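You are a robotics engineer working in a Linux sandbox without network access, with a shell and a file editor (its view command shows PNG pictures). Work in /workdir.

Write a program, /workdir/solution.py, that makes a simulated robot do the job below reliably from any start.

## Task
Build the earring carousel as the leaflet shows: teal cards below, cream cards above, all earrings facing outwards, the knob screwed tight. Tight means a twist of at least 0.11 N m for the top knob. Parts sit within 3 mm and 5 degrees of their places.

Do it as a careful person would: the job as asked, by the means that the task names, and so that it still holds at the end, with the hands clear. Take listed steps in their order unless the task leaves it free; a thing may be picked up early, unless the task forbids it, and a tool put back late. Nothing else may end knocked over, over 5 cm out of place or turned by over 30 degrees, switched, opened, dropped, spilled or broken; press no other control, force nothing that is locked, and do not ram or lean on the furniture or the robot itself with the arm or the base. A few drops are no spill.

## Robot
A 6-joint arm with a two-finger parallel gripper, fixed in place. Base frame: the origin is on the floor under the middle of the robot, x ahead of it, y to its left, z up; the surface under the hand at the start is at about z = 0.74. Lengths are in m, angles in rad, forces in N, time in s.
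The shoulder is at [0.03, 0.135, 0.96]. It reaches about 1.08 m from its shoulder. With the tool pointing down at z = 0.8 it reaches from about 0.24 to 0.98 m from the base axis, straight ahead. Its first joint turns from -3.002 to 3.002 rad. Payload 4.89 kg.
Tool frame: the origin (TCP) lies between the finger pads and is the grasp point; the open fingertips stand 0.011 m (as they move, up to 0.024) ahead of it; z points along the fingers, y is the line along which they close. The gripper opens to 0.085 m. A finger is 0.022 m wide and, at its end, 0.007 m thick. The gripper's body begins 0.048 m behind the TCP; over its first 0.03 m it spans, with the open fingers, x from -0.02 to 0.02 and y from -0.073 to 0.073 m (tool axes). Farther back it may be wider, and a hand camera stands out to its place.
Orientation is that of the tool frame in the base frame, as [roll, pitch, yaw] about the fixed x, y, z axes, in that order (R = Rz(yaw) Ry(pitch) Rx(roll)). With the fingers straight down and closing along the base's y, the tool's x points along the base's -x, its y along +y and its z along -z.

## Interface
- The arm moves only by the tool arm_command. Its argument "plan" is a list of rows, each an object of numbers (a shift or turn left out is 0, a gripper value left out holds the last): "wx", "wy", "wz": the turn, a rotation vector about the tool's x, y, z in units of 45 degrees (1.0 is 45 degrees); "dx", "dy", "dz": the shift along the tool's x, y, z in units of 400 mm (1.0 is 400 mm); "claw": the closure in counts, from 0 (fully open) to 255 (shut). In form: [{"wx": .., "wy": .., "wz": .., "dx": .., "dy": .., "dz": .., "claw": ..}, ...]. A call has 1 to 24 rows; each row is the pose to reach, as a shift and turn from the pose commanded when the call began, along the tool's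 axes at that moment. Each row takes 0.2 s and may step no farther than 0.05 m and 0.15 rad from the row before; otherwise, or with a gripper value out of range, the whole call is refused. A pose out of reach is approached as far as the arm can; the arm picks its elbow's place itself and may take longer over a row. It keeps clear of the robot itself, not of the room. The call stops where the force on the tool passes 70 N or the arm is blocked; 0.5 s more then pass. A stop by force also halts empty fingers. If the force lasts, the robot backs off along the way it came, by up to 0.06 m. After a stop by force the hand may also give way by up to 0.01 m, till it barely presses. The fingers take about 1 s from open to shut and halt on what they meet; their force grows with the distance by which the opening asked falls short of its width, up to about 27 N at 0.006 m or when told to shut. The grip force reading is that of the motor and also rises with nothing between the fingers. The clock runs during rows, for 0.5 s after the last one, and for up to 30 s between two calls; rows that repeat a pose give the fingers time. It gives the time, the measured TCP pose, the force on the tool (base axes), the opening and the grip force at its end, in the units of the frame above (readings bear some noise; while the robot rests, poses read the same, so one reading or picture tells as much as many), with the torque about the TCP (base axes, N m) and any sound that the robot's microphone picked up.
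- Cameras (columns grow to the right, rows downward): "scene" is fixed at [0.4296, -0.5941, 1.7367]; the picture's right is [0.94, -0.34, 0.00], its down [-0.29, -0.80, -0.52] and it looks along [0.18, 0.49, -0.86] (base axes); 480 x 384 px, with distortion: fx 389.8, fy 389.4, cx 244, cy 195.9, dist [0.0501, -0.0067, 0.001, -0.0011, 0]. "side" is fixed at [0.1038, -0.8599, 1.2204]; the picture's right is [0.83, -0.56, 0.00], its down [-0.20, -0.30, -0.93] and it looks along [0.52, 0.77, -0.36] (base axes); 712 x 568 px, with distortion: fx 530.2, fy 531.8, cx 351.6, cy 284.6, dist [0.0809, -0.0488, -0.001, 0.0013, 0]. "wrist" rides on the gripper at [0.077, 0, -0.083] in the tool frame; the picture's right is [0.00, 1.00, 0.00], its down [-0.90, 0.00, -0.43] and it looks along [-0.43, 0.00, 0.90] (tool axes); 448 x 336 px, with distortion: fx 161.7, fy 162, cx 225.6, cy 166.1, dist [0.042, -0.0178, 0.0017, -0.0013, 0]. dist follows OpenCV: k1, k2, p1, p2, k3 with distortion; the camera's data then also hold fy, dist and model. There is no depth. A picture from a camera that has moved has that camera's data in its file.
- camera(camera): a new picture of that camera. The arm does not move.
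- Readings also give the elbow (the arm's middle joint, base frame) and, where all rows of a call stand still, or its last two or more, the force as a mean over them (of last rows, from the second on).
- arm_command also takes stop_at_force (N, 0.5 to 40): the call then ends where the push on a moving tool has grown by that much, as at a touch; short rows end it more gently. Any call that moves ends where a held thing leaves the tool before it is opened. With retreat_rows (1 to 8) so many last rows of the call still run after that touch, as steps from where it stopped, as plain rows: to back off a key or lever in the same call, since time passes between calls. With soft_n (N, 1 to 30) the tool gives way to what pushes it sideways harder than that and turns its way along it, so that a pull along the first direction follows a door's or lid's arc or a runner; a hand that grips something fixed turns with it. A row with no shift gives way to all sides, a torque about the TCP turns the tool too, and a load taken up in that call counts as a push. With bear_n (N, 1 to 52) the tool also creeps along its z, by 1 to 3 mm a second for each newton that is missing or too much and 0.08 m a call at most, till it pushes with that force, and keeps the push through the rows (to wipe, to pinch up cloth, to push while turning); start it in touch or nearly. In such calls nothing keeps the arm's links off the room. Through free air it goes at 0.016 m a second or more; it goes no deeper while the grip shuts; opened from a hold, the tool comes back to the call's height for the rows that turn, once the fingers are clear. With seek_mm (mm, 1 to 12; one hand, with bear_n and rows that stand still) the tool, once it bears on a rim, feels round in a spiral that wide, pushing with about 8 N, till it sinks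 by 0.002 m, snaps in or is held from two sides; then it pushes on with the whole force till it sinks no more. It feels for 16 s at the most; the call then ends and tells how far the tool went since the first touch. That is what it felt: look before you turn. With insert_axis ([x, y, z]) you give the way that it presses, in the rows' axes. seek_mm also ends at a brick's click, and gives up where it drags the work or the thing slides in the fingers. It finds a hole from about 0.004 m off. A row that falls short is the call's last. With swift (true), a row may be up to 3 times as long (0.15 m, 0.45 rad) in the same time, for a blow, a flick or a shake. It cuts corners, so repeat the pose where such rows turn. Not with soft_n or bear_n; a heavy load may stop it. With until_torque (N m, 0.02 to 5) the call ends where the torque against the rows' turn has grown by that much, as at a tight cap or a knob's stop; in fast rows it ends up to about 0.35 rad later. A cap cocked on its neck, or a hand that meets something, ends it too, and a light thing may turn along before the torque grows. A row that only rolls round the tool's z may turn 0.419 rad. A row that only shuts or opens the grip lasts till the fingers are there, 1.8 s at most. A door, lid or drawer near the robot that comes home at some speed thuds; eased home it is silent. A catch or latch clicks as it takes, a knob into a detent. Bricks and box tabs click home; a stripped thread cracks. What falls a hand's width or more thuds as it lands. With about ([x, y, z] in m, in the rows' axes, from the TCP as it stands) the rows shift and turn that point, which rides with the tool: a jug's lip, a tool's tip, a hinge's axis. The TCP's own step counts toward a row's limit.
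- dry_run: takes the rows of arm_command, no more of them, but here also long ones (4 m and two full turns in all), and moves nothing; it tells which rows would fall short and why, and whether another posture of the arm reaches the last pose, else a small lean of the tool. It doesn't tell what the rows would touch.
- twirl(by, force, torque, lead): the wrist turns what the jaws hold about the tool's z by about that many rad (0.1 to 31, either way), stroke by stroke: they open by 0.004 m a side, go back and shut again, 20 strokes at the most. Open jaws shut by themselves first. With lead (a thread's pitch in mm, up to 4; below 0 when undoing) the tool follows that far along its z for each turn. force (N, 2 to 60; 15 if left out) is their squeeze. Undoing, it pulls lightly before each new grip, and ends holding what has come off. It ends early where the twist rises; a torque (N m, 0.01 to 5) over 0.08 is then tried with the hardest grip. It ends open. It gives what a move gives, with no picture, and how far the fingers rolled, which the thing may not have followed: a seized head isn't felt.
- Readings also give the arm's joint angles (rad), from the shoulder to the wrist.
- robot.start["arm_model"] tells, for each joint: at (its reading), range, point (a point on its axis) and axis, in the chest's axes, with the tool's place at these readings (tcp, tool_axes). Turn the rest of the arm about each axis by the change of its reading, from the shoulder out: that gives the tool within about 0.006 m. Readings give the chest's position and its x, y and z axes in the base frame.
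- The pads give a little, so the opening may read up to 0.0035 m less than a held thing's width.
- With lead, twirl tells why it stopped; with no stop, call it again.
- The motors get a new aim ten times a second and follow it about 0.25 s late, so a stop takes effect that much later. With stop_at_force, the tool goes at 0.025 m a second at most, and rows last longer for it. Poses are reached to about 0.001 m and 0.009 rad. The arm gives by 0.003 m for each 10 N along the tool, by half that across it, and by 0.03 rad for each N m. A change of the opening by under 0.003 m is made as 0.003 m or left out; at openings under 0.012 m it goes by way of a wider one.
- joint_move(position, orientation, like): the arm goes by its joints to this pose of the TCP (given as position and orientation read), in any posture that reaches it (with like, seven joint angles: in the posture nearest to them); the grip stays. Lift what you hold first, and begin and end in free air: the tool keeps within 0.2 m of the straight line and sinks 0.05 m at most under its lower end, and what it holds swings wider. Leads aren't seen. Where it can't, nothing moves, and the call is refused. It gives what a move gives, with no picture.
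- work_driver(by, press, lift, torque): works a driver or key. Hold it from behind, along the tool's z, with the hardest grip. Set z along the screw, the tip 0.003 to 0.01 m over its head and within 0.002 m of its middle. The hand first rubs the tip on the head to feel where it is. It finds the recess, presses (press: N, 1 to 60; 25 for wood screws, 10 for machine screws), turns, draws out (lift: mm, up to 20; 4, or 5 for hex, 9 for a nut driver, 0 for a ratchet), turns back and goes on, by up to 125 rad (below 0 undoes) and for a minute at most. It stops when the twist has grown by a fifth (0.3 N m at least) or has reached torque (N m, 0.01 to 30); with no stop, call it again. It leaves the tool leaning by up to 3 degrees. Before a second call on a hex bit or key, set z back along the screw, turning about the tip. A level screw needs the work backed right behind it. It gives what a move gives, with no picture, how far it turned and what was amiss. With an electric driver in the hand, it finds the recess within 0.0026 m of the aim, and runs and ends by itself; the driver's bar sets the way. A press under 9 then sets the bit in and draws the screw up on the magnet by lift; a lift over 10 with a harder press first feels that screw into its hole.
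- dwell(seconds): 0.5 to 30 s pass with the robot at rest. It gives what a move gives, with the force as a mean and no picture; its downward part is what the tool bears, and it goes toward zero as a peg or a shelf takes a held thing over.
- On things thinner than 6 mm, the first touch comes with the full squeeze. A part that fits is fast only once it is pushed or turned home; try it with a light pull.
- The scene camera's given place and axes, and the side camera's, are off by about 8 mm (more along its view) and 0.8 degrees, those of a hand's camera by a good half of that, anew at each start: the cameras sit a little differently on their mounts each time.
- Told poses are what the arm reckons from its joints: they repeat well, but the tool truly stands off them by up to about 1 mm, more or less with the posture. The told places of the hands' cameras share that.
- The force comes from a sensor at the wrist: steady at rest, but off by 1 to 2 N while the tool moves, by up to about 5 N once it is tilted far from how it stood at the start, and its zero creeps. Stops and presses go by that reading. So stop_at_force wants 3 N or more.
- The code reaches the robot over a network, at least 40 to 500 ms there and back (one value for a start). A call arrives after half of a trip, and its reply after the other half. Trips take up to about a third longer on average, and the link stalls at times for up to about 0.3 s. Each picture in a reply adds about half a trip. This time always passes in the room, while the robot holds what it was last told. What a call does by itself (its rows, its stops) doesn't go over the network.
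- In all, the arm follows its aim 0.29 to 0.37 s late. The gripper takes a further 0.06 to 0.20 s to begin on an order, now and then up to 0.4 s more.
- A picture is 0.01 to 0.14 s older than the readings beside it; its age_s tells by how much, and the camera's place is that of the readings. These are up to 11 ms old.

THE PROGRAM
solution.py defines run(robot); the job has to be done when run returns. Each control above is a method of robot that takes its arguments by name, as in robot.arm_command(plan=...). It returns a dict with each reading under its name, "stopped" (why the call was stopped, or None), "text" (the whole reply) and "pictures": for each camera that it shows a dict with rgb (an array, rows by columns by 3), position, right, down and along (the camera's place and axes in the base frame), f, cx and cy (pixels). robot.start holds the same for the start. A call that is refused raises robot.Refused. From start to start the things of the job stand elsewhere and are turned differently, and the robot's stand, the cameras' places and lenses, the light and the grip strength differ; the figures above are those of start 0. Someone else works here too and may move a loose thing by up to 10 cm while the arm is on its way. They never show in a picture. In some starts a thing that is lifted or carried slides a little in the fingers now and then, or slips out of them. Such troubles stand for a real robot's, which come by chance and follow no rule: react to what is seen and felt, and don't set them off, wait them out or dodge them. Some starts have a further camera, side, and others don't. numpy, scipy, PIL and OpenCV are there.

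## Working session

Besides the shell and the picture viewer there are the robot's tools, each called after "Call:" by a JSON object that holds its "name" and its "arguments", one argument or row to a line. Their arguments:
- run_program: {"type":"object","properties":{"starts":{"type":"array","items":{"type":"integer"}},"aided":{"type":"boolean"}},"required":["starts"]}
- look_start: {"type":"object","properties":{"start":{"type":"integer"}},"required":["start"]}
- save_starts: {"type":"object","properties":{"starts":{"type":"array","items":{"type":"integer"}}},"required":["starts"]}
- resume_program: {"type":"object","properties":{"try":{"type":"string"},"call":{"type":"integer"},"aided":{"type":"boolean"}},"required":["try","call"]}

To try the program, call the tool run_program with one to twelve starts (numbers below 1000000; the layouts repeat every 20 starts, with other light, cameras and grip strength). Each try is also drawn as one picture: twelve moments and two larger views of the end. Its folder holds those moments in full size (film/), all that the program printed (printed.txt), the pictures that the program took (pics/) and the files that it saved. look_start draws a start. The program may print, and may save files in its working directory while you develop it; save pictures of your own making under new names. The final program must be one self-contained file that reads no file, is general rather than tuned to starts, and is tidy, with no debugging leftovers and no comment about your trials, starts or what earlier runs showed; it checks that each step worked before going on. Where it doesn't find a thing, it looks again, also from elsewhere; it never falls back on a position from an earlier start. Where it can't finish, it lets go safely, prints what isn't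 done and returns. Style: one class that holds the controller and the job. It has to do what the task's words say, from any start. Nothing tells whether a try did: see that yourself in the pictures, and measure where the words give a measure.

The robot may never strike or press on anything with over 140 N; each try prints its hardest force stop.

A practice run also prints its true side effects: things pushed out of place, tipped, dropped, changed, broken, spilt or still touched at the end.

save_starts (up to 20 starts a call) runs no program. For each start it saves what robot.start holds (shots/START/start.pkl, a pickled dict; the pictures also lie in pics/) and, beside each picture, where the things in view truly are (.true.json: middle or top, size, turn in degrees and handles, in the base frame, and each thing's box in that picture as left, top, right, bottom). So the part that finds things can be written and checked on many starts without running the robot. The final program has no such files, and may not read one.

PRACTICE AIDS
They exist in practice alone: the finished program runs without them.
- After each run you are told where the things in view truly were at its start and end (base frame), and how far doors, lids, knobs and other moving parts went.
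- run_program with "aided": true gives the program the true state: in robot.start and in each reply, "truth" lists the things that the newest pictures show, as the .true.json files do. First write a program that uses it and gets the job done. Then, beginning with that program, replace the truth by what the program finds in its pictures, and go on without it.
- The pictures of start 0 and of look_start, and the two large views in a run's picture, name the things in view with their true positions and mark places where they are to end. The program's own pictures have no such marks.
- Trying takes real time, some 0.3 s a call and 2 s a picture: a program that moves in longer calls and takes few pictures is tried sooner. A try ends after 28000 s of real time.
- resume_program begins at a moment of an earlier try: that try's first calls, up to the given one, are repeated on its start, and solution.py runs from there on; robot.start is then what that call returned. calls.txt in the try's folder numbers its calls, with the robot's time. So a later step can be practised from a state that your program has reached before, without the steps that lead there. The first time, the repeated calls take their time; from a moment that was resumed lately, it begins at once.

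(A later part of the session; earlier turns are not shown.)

Call:
{"name": "run_program", "arguments": {
  "starts": [7,19,10,16,17,18,4,5],
  "aided": true
}}

```text
start 7: the program ran to its end; ended at 92 s after 28 calls; force stops 0; side effects: none; picture: runs/043_start7/film.png
truly, at the start (base frame, m): carousel foot middle [0.448, -0.451, 0.842], turned -22.0 degrees; bearing ring middle [0.634, -0.566, 0.745], turned -15.0 degrees; spacer tube middle [0.526, -0.125, 0.767], turned 50.0 degrees; large tier middle [0.599, -0.327, 0.76], turned 135.0 degrees; earring card middle [0.909, -0.282, 0.782], turned -137.0 degrees; earring card middle [0.759, -0.42, 0.782], turned -137.0 degrees; earring card middle [0.375, -0.733, 0.782], turned -136.0 degrees; earring card middle [0.326, -0.78, 0.782], turned -136.0 degrees; small tier middle [0.242, -0.567, 0.775], turned -41.0 degrees; earring card middle [0.859, -0.328, 0.782], turned -137.0 degrees; earring card middle [0.709, -0.466, 0.782], turned -137.0 degrees; earring card middle [0.424, -0.685, 0.782], turned -136.0 degrees; earring card middle [0.229, -0.875, 0.782], turned -136.0 degrees; top knob middle [0.234, -0.961, 0.749], turned -102.0 degrees; earring card middle [0.809, -0.374, 0.782], turned -137.0 degrees; card rack middle [0.81, -0.375, 0.751], turned -137.0 degrees
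truly, at the end (base frame, m): carousel foot middle [0.448, -0.451, 0.842], turned -22.0 degrees; bearing ring middle [0.634, -0.566, 0.745], turned -15.0 degrees; spacer tube middle [0.526, -0.125, 0.767], turned 50.0 degrees; large tier middle [0.599, -0.327, 0.76], turned 135.0 degrees; earring card middle [0.909, -0.282, 0.782], turned -137.0 degrees; earring card middle [0.759, -0.42, 0.782], turned -137.0 degrees; earring card middle [0.375, -0.733, 0.782], turned -136.0 degrees; earring card middle [0.326, -0.78, 0.782], turned -136.0 degrees; small tier middle [0.242, -0.567, 0.775], turned -41.0 degrees; earring card middle [0.859, -0.328, 0.782], turned -137.0 degrees; earring card middle [0.709, -0.466, 0.782], turned -137.0 degrees; earring card middle [0.424, -0.685, 0.782], turned -136.0 degrees; earring card middle [0.229, -0.875, 0.782], turned -136.0 degrees; top knob middle [0.234, -0.961, 0.749], turned -102.0 degrees; earring card middle [0.809, -0.374, 0.782], turned -137.0 degrees; card rack middle [0.81, -0.375, 0.751], turned -137.0 degrees
The carousel is built.

start 19: the program ran to its end; ended at 89 s after 26 calls; force stops 0; side effects: none; picture: runs/043_start19/film.png
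truly, at the start (base frame, m): carousel foot middle [0.567, -0.231, 0.842], turned -90.0 degrees; bearing ring middle [0.813, -0.145, 0.745], turned -112.0 degrees; spacer tube middle [0.631, 0.183, 0.767], turned -129.0 degrees; large tier middle [0.498, 0.018, 0.76], turned -176.0 degrees; earring card middle [0.742, 0.18, 0.782], turned -91.0 degrees; earring card middle [0.739, -0.024, 0.782], turned -91.0 degrees; earring card middle [0.745, -0.342, 0.782], turned -77.0 degrees; earring card middle [0.761, -0.408, 0.782], turned -77.0 degrees; small tier middle [0.567, -0.459, 0.775], turned -176.0 degrees; earring card middle [0.741, 0.112, 0.782], turned -91.0 degrees; earring card middle [0.739, -0.092, 0.782], turned -91.0 degrees; earring card middle [0.73, -0.276, 0.782], turned -77.0 degrees; earring card middle [0.793, -0.541, 0.782], turned -77.0 degrees; top knob middle [0.605, -0.357, 0.749], turned 72.0 degrees; earring card middle [0.74, 0.044, 0.782], turned -91.0 degrees; card rack middle [0.742, 0.044, 0.751], turned -91.0 degrees
truly, at the end (base frame, m): carousel foot middle [0.567, -0.231, 0.842], turned -90.0 degrees; bearing ring middle [0.813, -0.145, 0.745], turned -112.0 degrees; spacer tube middle [0.631, 0.183, 0.767], turned -129.0 degrees; large tier middle [0.498, 0.018, 0.76], turned -176.0 degrees; earring card middle [0.742, 0.18, 0.782], turned -91.0 degrees; earring card middle [0.739, -0.024, 0.782], turned -91.0 degrees; earring card middle [0.745, -0.342, 0.782], turned -77.0 degrees; earring card middle [0.761, -0.408, 0.782], turned -77.0 degrees; small tier middle [0.567, -0.459, 0.775], turned -176.0 degrees; earring card middle [0.741, 0.112, 0.782], turned -91.0 degrees; earring card middle [0.739, -0.092, 0.782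], turned -91.0 degrees; earring card middle [0.73, -0.276, 0.782], turned -77.0 degrees; earring card middle [0.793, -0.541, 0.782], turned -77.0 degrees; top knob middle [0.605, -0.357, 0.749], turned 72.0 degrees; earring card middle [0.777, -0.475, 0.782], turned -77.0 degrees; card rack middle [0.763, -0.408, 0.751], turned -77.0 degrees
The carousel is built.

start 10: the program ran to its end; ended at 81 s after 26 calls; force stops 0; side effects: none; picture: runs/043_start10/film.png
truly, at the start (base frame, m): carousel foot middle [0.607, 0.173, 0.842], turned -102.0 degrees; bearing ring middle [0.756, 0.241, 0.745], turned 83.0 degrees; spacer tube middle [0.913, 0.557, 0.767], turned -125.0 degrees; large tier middle [0.487, 0.422, 0.76], turned -96.0 degrees; earring card middle [0.736, 0.631, 0.782], turned -90.0 degrees; earring card middle [0.736, 0.427, 0.782], turned -90.0 degrees; earring card middle [0.773, 0.076, 0.782], turned -84.0 degrees; earring card middle [0.78, 0.009, 0.782], turned -84.0 degrees; small tier middle [0.64, -0.018, 0.775], turned -117.0 degrees; earring card middle [0.736, 0.563, 0.782], turned -90.0 degrees; earring card middle [0.737, 0.359, 0.782], turned -90.0 degrees; earring card middle [0.766, 0.144, 0.782], turned -84.0 degrees; earring card middle [0.793, -0.127, 0.782], turned -84.0 degrees; top knob middle [0.52, -0.115, 0.749], turned -161.0 degrees; card rack middle [0.782, 0.009, 0.751], turned -84.0 degrees; earring card middle [0.786, -0.059, 0.782], turned -84.0 degrees
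truly, at the end (base frame, m): carousel foot middle [0.607, 0.173, 0.842], turned -102.0 degrees; bearing ring middle [0.756, 0.241, 0.745], turned 83.0 degrees; spacer tube middle [0.913, 0.557, 0.767], turned -125.0 degrees; large tier middle [0.487, 0.422, 0.76], turned -96.0 degrees; earring card middle [0.736, 0.631, 0.782], turned -90.0 degrees; earring card middle [0.736, 0.427, 0.782], turned -90.0 degrees; earring card middle [0.773, 0.076, 0.782], turned -84.0 degrees; earring card middle [0.78, 0.009, 0.782], turned -84.0 degrees; small tier middle [0.64, -0.018, 0.775], turned -117.0 degrees; earring card middle [0.736, 0.563, 0.782], turned -90.0 degrees; earring card middle [0.737, 0.359, 0.782], turned -90.0 degrees; earring card middle [0.766, 0.144, 0.782], turned -84.0 degrees; earring card middle [0.793, -0.127, 0.782], turned -84.0 degrees; top knob middle [0.52, -0.115, 0.749], turned -161.0 degrees; earring card middle [0.736, 0.495, 0.782], turned -90.0 degrees; card rack middle [0.738, 0.495, 0.751], turned -90.0 degrees
The carousel is built.

start 16: the program ran to its end; ended at 82 s after 26 calls; force stops 0; side effects: none; picture: runs/043_start16/film.png
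truly, at the start (base frame, m): carousel foot middle [0.697, -0.054, 0.842], turned 61.0 degrees; bearing ring middle [0.724, 0.434, 0.745], turned 31.0 degrees; spacer tube middle [0.808, 0.45, 0.767], turned 115.0 degrees; large tier middle [0.637, 0.192, 0.76], turned -122.0 degrees; earring card middle [0.874, 0.348, 0.782], turned -81.0 degrees; earring card middle [0.906, 0.146, 0.782], turned -81.0 degrees; earring card middle [0.847, -0.217, 0.782], turned -87.0 degrees; earring card middle [0.851, -0.285, 0.782], turned -87.0 degrees; small tier middle [0.726, -0.253, 0.775], turned 166.0 degrees; earring card middle [0.885, 0.28, 0.782], turned -81.0 degrees; earring card middle [0.917, 0.079, 0.782], turned -81.0 degrees; earring card middle [0.844, -0.149, 0.782], turned -87.0 degrees; earring card middle [0.858, -0.421, 0.782], turned -87.0 degrees; top knob middle [0.66, -0.383, 0.749], turned -50.0 degrees; earring card middle [0.895, 0.213, 0.782], turned -81.0 degrees; card rack middle [0.897, 0.214, 0.751], turned -81.0 degrees
truly, at the end (base frame, m): carousel foot middle [0.697, -0.054, 0.842], turned 61.0 degrees; bearing ring middle [0.724, 0.434, 0.745], turned 31.0 degrees; spacer tube middle [0.808, 0.45, 0.767], turned 115.0 degrees; large tier middle [0.637, 0.192, 0.76], turned -122.0 degrees; earring card middle [0.874, 0.348, 0.782], turned -81.0 degrees; earring card middle [0.906, 0.146, 0.782], turned -81.0 degrees; earring card middle [0.847, -0.217, 0.782], turned -87.0 degrees; earring card middle [0.851, -0.285, 0.782], turned -87.0 degrees; small tier middle [0.726, -0.253, 0.775], turned 166.0 degrees; earring card middle [0.885, 0.28, 0.782], turned -81.0 degrees; earring card middle [0.917, 0.079, 0.782], turned -81.0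 degrees; earring card middle [0.844, -0.149, 0.782], turned -87.0 degrees; earring card middle [0.858, -0.421, 0.782], turned -87.0 degrees; top knob middle [0.66, -0.383, 0.749], turned -50.0 degrees; earring card middle [0.895, 0.213, 0.782], turned -81.0 degrees; card rack middle [0.897, 0.214, 0.751], turned -81.0 degrees
The carousel is built.

start 17: the program ran to its end; ended at 85 s after 26 calls; force stops 0; side effects: none; picture: runs/043_start17/film.png
truly, at the start (base frame, m): carousel foot middle [0.602, -0.095, 0.842], turned 67.0 degrees; bearing ring middle [0.879, 0.426, 0.745], turned -133.0 degrees; spacer tube middle [0.902, 0.353, 0.767], turned -171.0 degrees; large tier middle [0.563, 0.134, 0.76], turned -81.0 degrees; earring card middle [0.934, 0.237, 0.782], turned -106.0 degrees; earring card middle [0.877, 0.041, 0.782], turned -106.0 degrees; earring card middle [0.778, -0.227, 0.782], turned -91.0 degrees; earring card middle [0.777, -0.295, 0.782], turned -91.0 degrees; small tier middle [0.636, -0.288, 0.775], turned -68.0 degrees; earring card middle [0.915, 0.172, 0.782], turned -106.0 degrees; earring card middle [0.858, -0.024, 0.782], turned -106.0 degrees; earring card middle [0.78, -0.159, 0.782], turned -91.0 degrees; earring card middle [0.773, -0.43, 0.782], turned -91.0 degrees; top knob middle [0.432, -0.353, 0.749], turned 66.0 degrees; earring card middle [0.896, 0.106, 0.782], turned -106.0 degrees; card rack middle [0.898, 0.106, 0.751], turned -106.0 degrees
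truly, at the end (base frame, m): carousel foot middle [0.602, -0.095, 0.842], turned 67.0 degrees; bearing ring middle [0.879, 0.426, 0.745], turned -133.0 degrees; spacer tube middle [0.902, 0.353, 0.767], turned -171.0 degrees; large tier middle [0.563, 0.134, 0.76], turned -81.0 degrees; earring card middle [0.934, 0.237, 0.782], turned -106.0 degrees; earring card middle [0.877, 0.041, 0.782], turned -106.0 degrees; earring card middle [0.778, -0.227, 0.782], turned -91.0 degrees; earring card middle [0.777, -0.295, 0.782], turned -91.0 degrees; small tier middle [0.636, -0.288, 0.775], turned -68.0 degrees; earring card middle [0.915, 0.172, 0.782], turned -106.0 degrees; earring card middle [0.858, -0.024, 0.782], turned -106.0 degrees; earring card middle [0.78, -0.159, 0.782], turned -91.0 degrees; earring card middle [0.773, -0.43, 0.782], turned -91.0 degrees; top knob middle [0.432, -0.353, 0.749], turned 66.0 degrees; earring card middle [0.896, 0.106, 0.782], turned -106.0 degrees; card rack middle [0.898, 0.106, 0.751], turned -106.0 degrees
The carousel is built.

start 18: the program ran to its end; ended at 92 s after 26 calls; force stops 0; side effects: none; picture: runs/043_start18/film.png
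truly, at the start (base frame, m): carousel foot middle [0.608, -0.186, 0.842], turned -78.0 degrees; bearing ring middle [0.64, 0.306, 0.745], turned -124.0 degrees; spacer tube middle [0.591, -0.072, 0.767], turned -1.0 degrees; large tier middle [0.543, 0.064, 0.76], turned 109.0 degrees; earring card middle [0.773, 0.221, 0.782], turned -76.0 degrees; earring card middle [0.823, 0.023, 0.782], turned -76.0 degrees; earring card middle [0.753, -0.336, 0.782], turned -89.0 degrees; earring card middle [0.754, -0.404, 0.782], turned -89.0 degrees; small tier middle [0.573, -0.485, 0.775], turned -114.0 degrees; earring card middle [0.79, 0.155, 0.782], turned -76.0 degrees; earring card middle [0.84, -0.043, 0.782], turned -76.0 degrees; earring card middle [0.751, -0.268, 0.782], turned -89.0 degrees; earring card middle [0.758, -0.54, 0.782], turned -89.0 degrees; top knob middle [0.686, -0.365, 0.749], turned -106.0 degrees; earring card middle [0.807, 0.089, 0.782], turned -76.0 degrees
truly, at the end (base frame, m): carousel foot middle [0.608, -0.186, 0.842], turned -78.0 degrees; bearing ring middle [0.64, 0.306, 0.745], turned -124.0 degrees; spacer tube middle [0.591, -0.072, 0.767], turned -1.0 degrees; large tier middle [0.543, 0.064, 0.76], turned 109.0 degrees; earring card middle [0.773, 0.221, 0.782], turned -76.0 degrees; earring card middle [0.823, 0.023, 0.782], turned -76.0 degrees; earring card middle [0.753, -0.336, 0.782], turned -89.0 degrees; earring card middle [0.754, -0.404, 0.782], turned -89.0 degrees; small tier middle [0.573, -0.485, 0.775], turned -114.0 degrees; earring card middle [0.79, 0.155, 0.782], turned -76.0 degrees; earring card middle [0.84, -0.043, 0.782], turned -76.0 degrees; earring card middle [0.751, -0.268, 0.782],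 turned -89.0 degrees; earring card middle [0.758, -0.54, 0.782], turned -89.0 degrees; top knob middle [0.686, -0.365, 0.749], turned -106.0 degrees; earring card middle [0.807, 0.089, 0.782], turned -76.0 degrees; card rack middle [0.809, 0.09, 0.751], turned -76.0 degrees
The carousel is built.

start 4: the program ran to its end; ended at 78 s after 26 calls; force stops 0; side effects: none; picture: runs/043_start4/film.png
truly, at the start (base frame, m): carousel foot middle [0.591, -0.166, 0.842], turned -94.0 degrees; bearing ring middle [0.609, 0.195, 0.745], turned 50.0 degrees; spacer tube middle [0.55, 0.229, 0.767], turned -92.0 degrees; large tier middle [0.591, 0.057, 0.76], turned 89.0 degrees; earring card middle [0.754, 0.245, 0.782], turned -78.0 degrees; earring card middle [0.797, 0.046, 0.782], turned -78.0 degrees; earring card middle [0.752, -0.28, 0.782], turned -86.0 degrees; earring card middle [0.756, -0.348, 0.782], turned -86.0 degrees; small tier middle [0.54, -0.413, 0.775], turned 1.0 degrees; earring card middle [0.768, 0.179, 0.782], turned -78.0 degrees; earring card middle [0.811, -0.021, 0.782], turned -78.0 degrees; earring card middle [0.747, -0.213, 0.782], turned -86.0 degrees; earring card middle [0.766, -0.484, 0.782], turned -86.0 degrees; top knob middle [0.743, -0.62, 0.749], turned 9.0 degrees
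truly, at the end (base frame, m): carousel foot middle [0.591, -0.166, 0.842], turned -94.0 degrees; bearing ring middle [0.609, 0.195, 0.745], turned 50.0 degrees; spacer tube middle [0.55, 0.229, 0.767], turned -92.0 degrees; large tier middle [0.591, 0.057, 0.76], turned 89.0 degrees; earring card middle [0.754, 0.245, 0.782], turned -78.0 degrees; earring card middle [0.797, 0.046, 0.782], turned -78.0 degrees; earring card middle [0.752, -0.28, 0.782], turned -86.0 degrees; earring card middle [0.756, -0.348, 0.782], turned -86.0 degrees; small tier middle [0.54, -0.413, 0.775], turned 1.0 degrees; earring card middle [0.768, 0.179, 0.782], turned -78.0 degrees; earring card middle [0.811, -0.021, 0.782], turned -78.0 degrees; earring card middle [0.747, -0.213, 0.782], turned -86.0 degrees; earring card middle [0.766, -0.484, 0.782], turned -86.0 degrees; top knob middle [0.743, -0.62, 0.749], turned 9.0 degrees; earring card middle [0.761, -0.416, 0.782], turned -86.0 degrees; card rack middle [0.758, -0.348, 0.751], turned -86.0 degrees
The carousel is built.

start 5: the program ran to its end; ended at 77 s after 26 calls; force stops 0; side effects: none; picture: runs/043_start5/film.png
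truly, at the start (base frame, m): carousel foot middle [0.632, -0.101, 0.842], turned 21.0 degrees; bearing ring middle [1.007, 0.184, 0.745], turned -172.0 degrees; spacer tube middle [0.677, 0.358, 0.767], turned -74.0 degrees; large tier middle [0.575, 0.157, 0.76], turned -152.0 degrees; earring card middle [0.819, 0.391, 0.782], turned -79.0 degrees; earring card middle [0.857, 0.191, 0.782], turned -79.0 degrees; earring card middle [0.847, -0.141, 0.782], turned -95.0 degrees; earring card middle [0.841, -0.209, 0.782], turned -95.0 degrees; small tier middle [0.635, -0.289, 0.775], turned -122.0 degrees; earring card middle [0.831, 0.325, 0.782], turned -79.0 degrees; earring card middle [0.87, 0.124, 0.782], turned -79.0 degrees; earring card middle [0.853, -0.074, 0.782], turned -95.0 degrees; earring card middle [0.83, -0.345, 0.782], turned -95.0 degrees; top knob middle [0.751, -0.44, 0.749], turned 165.0 degrees; earring card middle [0.844, 0.258, 0.782], turned -79.0 degrees; card rack middle [0.846, 0.258, 0.751], turned -79.0 degrees
truly, at the end (base frame, m): carousel foot middle [0.632, -0.101, 0.842], turned 21.0 degrees; bearing ring middle [1.007, 0.184, 0.745], turned -172.0 degrees; spacer tube middle [0.677, 0.358, 0.767], turned -74.0 degrees; large tier middle [0.575, 0.157, 0.76], turned -152.0 degrees; earring card middle [0.819, 0.391, 0.782], turned -79.0 degrees; earring card middle [0.857, 0.191, 0.782], turned -79.0 degrees; earring card middle [0.847, -0.141, 0.782], turned -95.0 degrees; earring card middle [0.841, -0.209, 0.782], turned -95.0 degrees; small tier middle [0.635, -0.289, 0.775], turned -122.0 degrees; earring card middle [0.831, 0.325, 0.782], turned -79.0 degrees; earring card middle [0.87, 0.124, 0.782], turned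 -79.0 degrees; earring card middle [0.853, -0.074, 0.782], turned -95.0 degrees; earring card middle [0.83, -0.345, 0.782], turned -95.0 degrees; top knob middle [0.751, -0.44, 0.749], turned 165.0 degrees; earring card middle [0.836, -0.277, 0.782], turned -95.0 degrees; card rack middle [0.843, -0.209, 0.751], turned -95.0 degrees
The carousel is built.
```

```bash
cd /workdir; ls; ls src; wc -l src/*; nproc; free -g
```

```text
__pycache__
an.py
base.py
calls.py
dev_dry.py
dev_geo.py
dev_survey.py
dev_wrap.py
e1.py
e2.py
e3.py
e4.py
e5.py
e6.py
e7.py
e8.py
e9.py
ed.py
final.py
geo0.py
jl.py
lg.sh
lr.sh
ls.sh
mk.sh
mkexp.py
off.py
p1.py
pics
pr1.py
runs
shots
show.py
solution.py
src
src_016
start0
t1.py
t10.py
t11.py
t12.py
t13.py
t14.py
t15.py
t16.py
t17.py
t18.py
t19.py
t2.py
t3.py
t4.py
t5.py
t6.py
t7.py
t8.py
t9.py
t_map.py
t_seg.py
tl.py
v
vv.py
x1.txt
x_dry.py
a_geom.py
b_vision.py
c_arm.py
d_see.py
e_job.py
   269 src/a_geom.py
   392 src/b_vision.py
   316 src/c_arm.py
   460 src/d_see.py
   544 src/e_job.py
  1981 total
2
               total        used        free      shared  buff/cache   available
Mem:               3           0           3           0           0           3
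Swap:              0           0           0
```

```bash
cd /workdir; cat src/c_arm.py
```

```text
# ------------------------------------------------------------------------------------------------ the robot and its job

UPPER_ARM, FOREARM, WRIST_ASIDE, WRIST_LINK, WRIST_TO_TCP = 0.425, 0.392, 0.127, 0.1, 0.242
LINK_RADIUS = 0.05
ROLL_LIMIT = 2.9
LEVEL = 55 * DEG
CAMERA_MOUNT = shift(0.077, 0, -0.083) @ turn(y=-25.5 * DEG) @ turn(z=QUARTER)
TABLE_HEIGHT = 0.74
TALLEST = 0.34
PEDESTAL = np.array([0.19, 0.19, 0.8])
ROWS_PER_CALL = 24
ROW_TURN = 0.125
ROW_KEYS = ("dx", "dy", "dz", "wx", "wy", "wz")
ROW_UNITS = np.array([0.4, 0.4, 0.4, np.pi / 4, np.pi / 4, np.pi / 4])
ROOM = 20 * MM
HOVER = 40 * MM
SPARE = 18 * MM
TILTS = np.array([0, 15, -15, 30, -30, 40, -40, 48]) * DEG
WIDE_TILTS = np.array([0, 25, -25, 45, -45, 60, -60, 70, -70]) * DEG
YAWS = np.arange(16) * np.pi / 8
ATTEMPTS = 8
PRESS_DEPTH = 3 * MM
OVERHANG, RUN_UP, STROKE = 24 * MM, 55 * MM, 70 * MM
TIGHT = 0.16
# How far a pose may be off along and about its axes: on the table, a card in its slot, and between the pads.
LOOSE = np.array([10 * MM, 10 * MM, 0, 0, 0, 5 * DEG])
SLACK = np.array([0.3 * MM, 1 * MM, 0.5 * MM, 0.5 * DEG, 1 * DEG, 0.5 * DEG])
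SLIDE = np.array([0.3 * MM, 0.3 * MM, 3 * MM, 0, 0.5 * DEG, 5 * DEG])
# Where to try next, in mm, when a part lands on a rim.
ROUND_OFFSETS = [(0, 0)] * 2 + [(r * np.cos(a), r * np.sin(a)) for r in (1.3, 2.6) for a in np.arange(0, 6, 1.05) + r]
CARD_OFFSETS = sorted(product((0, -1.9, 1.9), 1.5 * np.arange(-3, 4)), key=lambda at: np.hypot(1.3 * at[0], at[1]))


class CarouselBuilder:
    """Controls the arm, keeps track of the things on the table and builds the carousel."""

    def __init__(self, robot):
        self.robot = robot
        self.reading = robot.start
        self.shoulder = np.add(robot.start["chest position"], robot.start["arm_model"]["point"][0])
        self.aim = self.tool()
        self.opening = FULL_OPENING
        self.mount = CAMERA_MOUNT
        self.gains = white_balance(pinhole(robot.start["pictures"]["wrist"]))
        self.last_view = None
        self.table = TABLE_HEIGHT
        self.things = []
        self.missed, self.poked = [], []
        self.edge, self.edge_length = shift(-1, 0, TABLE_HEIGHT) @ turn(z=np.pi), 0.0
        self.free_table = np.zeros(MAP_SIZE, bool)
        self.clutter_gap = np.zeros(MAP_SIZE)
        self.clutter_top = np.full(MAP_SIZE, TABLE_HEIGHT + TALLEST)
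        self.held = None
        self.in_hand = None

    # -------------------------------------------------------------------------------------------- the arm

    def tool(self):
        """The measured pose of the tool."""
        rotation = Rotation.from_euler("xyz", self.reading["orientation"]).as_rotvec()
        return shift(*self.reading["position"]) @ turn(*rotation)

    def wrist(self, pose):
        """The wrist at a tool pose: its place from the shoulder, the arm's swing, its link's way and its roll."""
        place = pose[:3, 3] - WRIST_TO_TCP * pose[:3, 2] - self.shoulder
        swing = np.arctan2(place[1], place[0]) - np.arcsin(min(WRIST_ASIDE / np.hypot(*place[:2]), 1))
        link = np.cross(pose[:3, 2], turn(z=swing)[:3, 1])
        return place, swing, link, np.arctan2(link @ pose[:3, 1], -link @ pose[:3, 0])

    def links(self, pose):
        """The arm at a tool pose: points along its links, its stretch and its wrist's roll. None if out of reach."""
        wrist, swing, link, roll = self.wrist(pose)
        ahead, left, up = turn(z=swing)[:3, :3].T
        bend = wrist - WRIST_LINK * unit(link)
        end = bend - WRIST_ASIDE * left
        span = np.linalg.norm(end)
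        if not (np.hypot(*wrist[:2]) > 0.27 and np.linalg.norm(link) > 0.24 and -2.5 < swing < 1.7 and 0.2 < span < 0.806
                and all(apart(pose, other, 3) > 0.05 or pose[:3, 2] @ other[:3, 2] < 0.9 for other in self.missed)):
            return None
        rise = np.arctan2(end[2], end @ ahead) + np.arccos((UPPER_ARM ** 2 + span ** 2 - FOREARM ** 2)
                                                           / (2 * UPPER_ARM * span))
        elbow = UPPER_ARM * (np.cos(rise) * ahead + np.sin(rise) * up)
        forearm = end - elbow
        nod = np.arctan2(forearm @ ahead, forearm[2]) % (2 * np.pi) + np.arctan2(link[2], link @ ahead)
        # Swung to the left and leaning back, or far to the right and folded, the arm would meet the robot's body.
        if not -1.0 < nod < 4.68 or (swing > 0.5 and rise > QUARTER + 0.15) or (swing < -1.7 and end @ ahead < 0.42):
            return None
        bones = [(0.135 * left, elbow + 0.135 * left), (elbow, end), (end - 0.03 * left, bend),
                 (bend - 0.03 * unit(link), wrist), (wrist - 0.03 * pose[:3, 2], wrist + 0.04 * pose[:3, 2])]
        bones = [np.linspace(a, b, int(np.linalg.norm(b - a) / 0.02) + 2) + self.shoulder for a, b in bones]
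        hand = apply(pose, [np.zeros(3), CAMERA_MOUNT[:3, 3]])
        if min(cdist(hand, np.vstack(bones[:2])).min(), cdist(hand[:, :2], [self.shoulder[:2]]).min() - 0.03) < 0.14:
            return None
        return SimpleNamespace(points=np.vstack(bones), span=span, roll=roll, fold=-pose[:3, 2] @ left)

    def can_reach(self, pose):
        """Whether the arm can take a pose. A hand that lies nearly level must also be able to tip there on the spot."""
        shares = (0.65, 0.3) if leaning(pose @ DOWN) > LEVEL else ()
        postures = (self.links(option) for option in [pose] + [self.less_tipped(pose, share) for share in shares])
        return all(posture and abs(posture.roll) < ROLL_LIMIT for posture in postures)

    def less_tipped(self, pose, share):
        return self.from_polar(self.polar(pose) * [1, 1, 1, 1, share, share])

    def plan_for(self, poses):
        """The rows that lead to these poses from the one last commanded. A turn may go on past the half."""
        steps = [step_between(self.aim, pose) for pose in poses]
        for before, step in zip(steps, steps[1:]):
            if np.linalg.norm(step[3:] - before[3:]) > np.pi:
                step[3:] -= 2 * np.pi * unit(step[3:])
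        return [dict(zip(ROW_KEYS, (step / ROW_UNITS).tolist())) for step in steps]

    def drive(self, poses, openings=None, retrace=True, **options):
        """Runs the tool through these poses, one a row. Returns whether it went all the way without a touch."""
        rows = [(pose, opening) for a, b, opening in zip([self.aim] + poses, poses, openings or [None] * len(poses))
                for pose in between(a, b, 48 * MM, 0.14)]
        for first in range(0, len(rows), ROWS_PER_CALL):
            batch, widths = map(list, zip(*rows[first:first + ROWS_PER_CALL]))
            plan = self.plan_for(batch)
            for row, opening in zip(plan, widths):
                if opening is not None:
                    self.opening, row["claw"] = opening, round(255 * (1 - opening / FULL_OPENING))
            self.reading = self.robot.arm_command(plan=plan, **options)
            stop = self.reading["stopped"]
            if stop and "as much as was asked" in stop:
                self.aim = nearest_on([self.aim] + batch, self.tool())
                return False
            if stop:
                self.aim = self.tool()
                raise RuntimeError(f"the arm {stop}")
            trail, self.aim = [self.aim] + batch, batch[-1]
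            if self.held and not self.gripping(self.held):
                raise RuntimeError(f"the {self.held.name} has left the fingers")
            error = step_between(self.aim, self.tool())
            if np.linalg.norm(error[:3]) > 15 * MM or np.linalg.norm(error[3:]) > 4 * DEG:
                self.aim = self.tool()
                if retrace:
                    self.missed += [self.aim, batch[-1]]
                    self.drive(trail[np.argmin([separation(self.aim, pose) for pose in trail])::-1], retrace=False)
                raise RuntimeError("the arm did not get where it was sent")
            if not options and len(batch) > 3:
                # The commanded pose is only known by adding up the steps, so it is kept near the measured one.
                self.aim = self.aim @ nudge(error * np.where(np.abs(error) > [1.3 * MM] * 3 + [9e-3] * 3, 0.7, 0.2))
        return True

    def gripping(self, thing):
        """Whether the fingers stand about as far apart as they do on this thing."""
        return abs(self.reading["width"] - thing.model.width) < max(thing.model.width / 3, MM)

    def glide(self, target, stride=20 * MM, **options):
        """Moves in a straight line. Returns whether it went all the way."""
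        return self.drive(between(self.aim, target, stride, ROW_TURN), **options)

    def rise(self, height, stride=20 * MM):
        self.glide(self.within_reach(shift(z=height) @ self.aim), stride)

    def set_opening(self, opening):
        self.drive([self.aim] * 3, [opening] * 3)

    def within_reach(self, pose):
        """The pose, drawn towards the robot as far as it has to be."""
        inward = -unit(np.r_[pose[:2, 3] - self.shoulder[:2], 0])
        if np.hypot(*pose[:2, 3]) < 0.6:
            inward = -inward
        for distance in np.arange(0, 0.3, 4 * MM):
            if self.links(shift(*distance * inward) @ pose) is not None:
                return shift(*distance * inward) @ pose
        return pose

    def polar(self, pose):
        """A pose as distance and bearing from the first joint, height, yaw as the wrist counts it, and lean."""
        x, y = pose[:2, 3] - self.shoulder[:2]
        axis = np.cross(pose[:3, 2], [0, 0, 1])
        lean = unit(axis) * np.arctan2(np.linalg.norm(axis), -pose[2, 2])
        _, swing, _, roll = self.wrist(pose)
        yaw = swing - roll + wrap(heading(turn(*-lean) @ pose @ DOWN) - swing + roll)
        return np.r_[np.hypot(x, y), np.arctan2(y, x), pose[2, 3], yaw, apply(turn(z=-yaw), lean)[:2]]

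    def from_polar(self, point):
        distance, bearing, z, yaw, *lean = point
        x, y = self.shoulder[:2] + distance * np.array([np.cos(bearing), np.sin(bearing)])
        return shift(x, y, z) @ turn(z=yaw) @ turn(*lean) @ DOWN

    def along(self, corners, stride):
        """Poses along a path that is straight between polar corners, eased at both ends."""
        points = resample(corners, np.arange(len(corners)), np.linspace(0, len(corners) - 1, 4 * len(corners) + 20))
        fine = [self.within_reach(self.from_polar(point)) for point in points]
        steps = np.array([step_between(a, b) for a, b in zip(fine, fine[1:])])
        rows = np.r_[0, np.cumsum(np.maximum(np.linalg.norm(steps[:, :3], axis=1) / stride,
                                             np.linalg.norm(steps[:, 3:], axis=1) / ROW_TURN) + 1e-9)]
        count = int(rows[-1]) + 3
        pace = np.cumsum(np.minimum(1, 0.4 * np.minimum(np.arange(1, count + 1), np.arange(count, 0, -1))))
        return [self.within_reach(self.from_polar(point)) for point in resample(points, rows, pace / pace[-1] * rows[-1])]

    def route(self, thing, start, end):
        """A level path for a thing between two points: over bare table, in easy reach and no farther back than need be."""
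        room = np.minimum(self.room(thing), 1.05 - np.linalg.norm(MAP_POINTS - self.shoulder[:2], axis=-1))
        outward = self.edge[:2, 0]
        cost = (1 + 10 * np.maximum(1 - room / (thing.model.radius + 2.5 * ROOM), 0) ** 2
                + 15 * (MAP_POINTS @ outward < min(start[:2] @ outward, end[:2] @ outward) - ROOM))
        if thing is not self.held:
            cost += 200 * np.maximum(1 - room / thing.model.extent, 0)
        return cheapest_path(cost, start[:2], end[:2])

    def stations(self, origin, target):
        """Polar points of the way between two poses, before heights are chosen. A load keeps over bare table."""
        start, end = self.polar(origin), self.polar(target)
        turning = np.linalg.norm((end - start)[3:])
        for pose in origin, target:
            if leaning(pose @ DOWN) > LEVEL and turning > 0.3 and apart(origin, target) > MM:
                via = self.less_tipped(pose, 0.3)
                return np.vstack([self.stations(origin, via), self.stations(via, target)])
        shares = np.linspace(0, 1, int(max(apart(origin, target) / 0.015, turning / 0.15)) + 3)
        points = resample([start, end], [0, 1], shares)
        if self.held and apart(origin, target) > 30 * MM:
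            centre = apply(self.in_hand, self.held.model.centre)
            path = self.route(self.held, apply(origin, centre), apply(target, centre))
            lengths = lengths_along(path)
            points[:, 3:] = resample([start[3:], end[3:]], [0.1, 0.9], shares)
            for point, place in zip(points, resample(path, lengths, shares * lengths[-1])):
                x, y = place - self.from_polar(point)[:2, :3] @ centre - self.shoulder[:2]
                point[:2] = np.hypot(x, y), np.arctan2(y, x)
        return points

    def rehearse(self, path):
        """Has the robot check a path without moving. The end of one that falls short is shunned from then on."""
        poses = path[::-(len(path) // ROWS_PER_CALL + 1)][::-1]
        if self.robot.dry_run(plan=self.plan_for(poses)).get("would fall short"):
            self.missed.append(path[-1])
            raise RuntimeError("the arm can't get there")

    def travel(self, target, opening=None):
        """Goes to the target, on the way no higher than it takes to keep clear."""
        opening = self.opening if opening is None else opening
        widest, obstacles = max(self.opening, opening), self.obstacles(self.held)
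        ends = [(pose, self.gaps(pose, width, obstacles, loaded=True))
                for pose, width in ((self.aim, self.opening), (target, opening))]
        points = self.stations(self.aim, target)
        for point in points[1:-1]:
            pose = self.from_polar(point)
            least = np.min([np.minimum(gaps - MM + 0.15 * separation(pose, end), 0.75 * ROOM) for end, gaps in ends], axis=0)
            for point[2] in np.arange(point[2], max(point[2] + MM, self.table + 0.5), 10 * MM):
                if np.all(self.gaps(self.within_reach(self.from_polar(point)), widest, obstacles, loaded=True) > least):
                    break
        heights = ndimage.maximum_filter1d(points[:, 2], 3)
        points[:, 2] = np.minimum(np.maximum.accumulate(heights), np.maximum.accumulate(heights[::-1])[::-1])
        corners = np.vstack([self.polar(self.aim), points, self.polar(target)])
        path = self.along(corners, (35 if self.held else 45) * MM) + [target]
        if leaning(target @ DOWN) > LEVEL:
            self.rehearse(path)
        clear = np.argmax([pose[2, 3] > points[0, 2] - 10 * MM for pose in path])
        self.drive(path, [self.opening] * clear + [opening] * (len(path) - clear))

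    # -------------------------------------------------------------------------------------------- keeping clear

    def obstacles(self, but=None):
        points = [apply(thing.pose, thing.model.skin) for thing in self.things if thing is not but]
        return cKDTree(np.vstack(points + [np.zeros((1, 3))]))

    def table_top(self):
        """The cells of the map that lie on the table and under no clutter."""
        outward, sideways = np.moveaxis((MAP_POINTS - self.edge[:2, 3]) @ self.edge[:2, :2], -1, 0)
        return (self.clutter_gap > 0) & (outward < 0) & (np.abs(sideways) < self.edge_length / 2)

    def room(self, but=None):
        """For each cell of the map, how far it is to anything but bare table; below zero inside such a thing."""
        taken = np.zeros(MAP_SIZE, np.uint8)
        for thing in self.things:
            if thing is not but:
                cells = np.stack(cells_of(apply(thing.pose, thing.model.skin))[::-1], axis=-1)
                cv2.fillConvexPoly(taken, cv2.convexHull(cells.astype(np.int32)), 1)
        return depth_within((taken == 0) & self.table_top())

    def gaps(self, pose, opening, obstacles, loaded=False):
        """Margins at a pose: of reach, of fingers, hand, arm and load to the things, of all to furniture and clutter."""
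        posture, hand = self.links(pose), hand_shape(round(opening / MM))
        arm = posture.points if posture else apply(pose, [[0, 0, -WRIST_TO_TCP]])
        # Fingertips may come close to what a part stands on, so they count as a little higher than they are.
        fingers, body = apply(pose, hand.fingers) + [0, 0, 6 * MM], apply(pose, hand.body)
        load = body[:1]
        if loaded and self.held:
            load = apply(pose @ self.in_hand, self.held.model.skin[::3])
            load = np.vstack([load, load - [0, 0, self.held.model.sag]])

        def to_things(points, radius=0.0):
            return obstacles.query(points, distance_upper_bound=ROOM + radius)[0].min() - radius

        def to_furniture(points, radius=0.0):
            to_table = apply(inverse(self.edge), points)[:, ::2].max(axis=1)
            return np.minimum(to_table, (np.abs(points) - PEDESTAL).max(axis=1)).min() - radius

        def to_clutter(points, radius=0.0):
            cells = cells_of(points)
            return np.maximum(self.clutter_gap[cells], points[:, 2] - self.clutter_top[cells]).min() - radius

        whole = np.vstack([fingers, body, load])
        return np.minimum(ROOM, [1 if posture else -1,
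                                 to_things(fingers), to_things(body), to_things(arm, LINK_RADIUS), to_things(load),
                                 *(min(to(whole), to(arm, LINK_RADIUS)) for to in (to_furniture, to_clutter))])

    def effort(self, pose, opening, obstacles, leeway=0.0):
        """How awkward a pose is; infinite if it can't be taken. Clutter is mapped too large: leeway allows for it."""
        if not self.can_reach(pose):
            return np.inf
        gaps, posture = self.gaps(pose, opening, obstacles), self.links(pose)
        if min(gaps[:-1].min(), gaps[-1] + leeway) < 4 * MM:
            return np.inf
        return (2 * np.sum((1 - gaps / ROOM) ** 2) + 0.3 * max(abs(posture.roll) - 2, 0)
                + 10 * max(0.33 - posture.span, 0, posture.span - 0.77, posture.fold - 0.65))

    def detour(self, pose):
        """A small cost for the way from where the hand is."""
        change = np.abs(self.polar(pose) - self.polar(self.aim))
        return 0.06 * change[3] + 0.3 * change[:3].sum()
```

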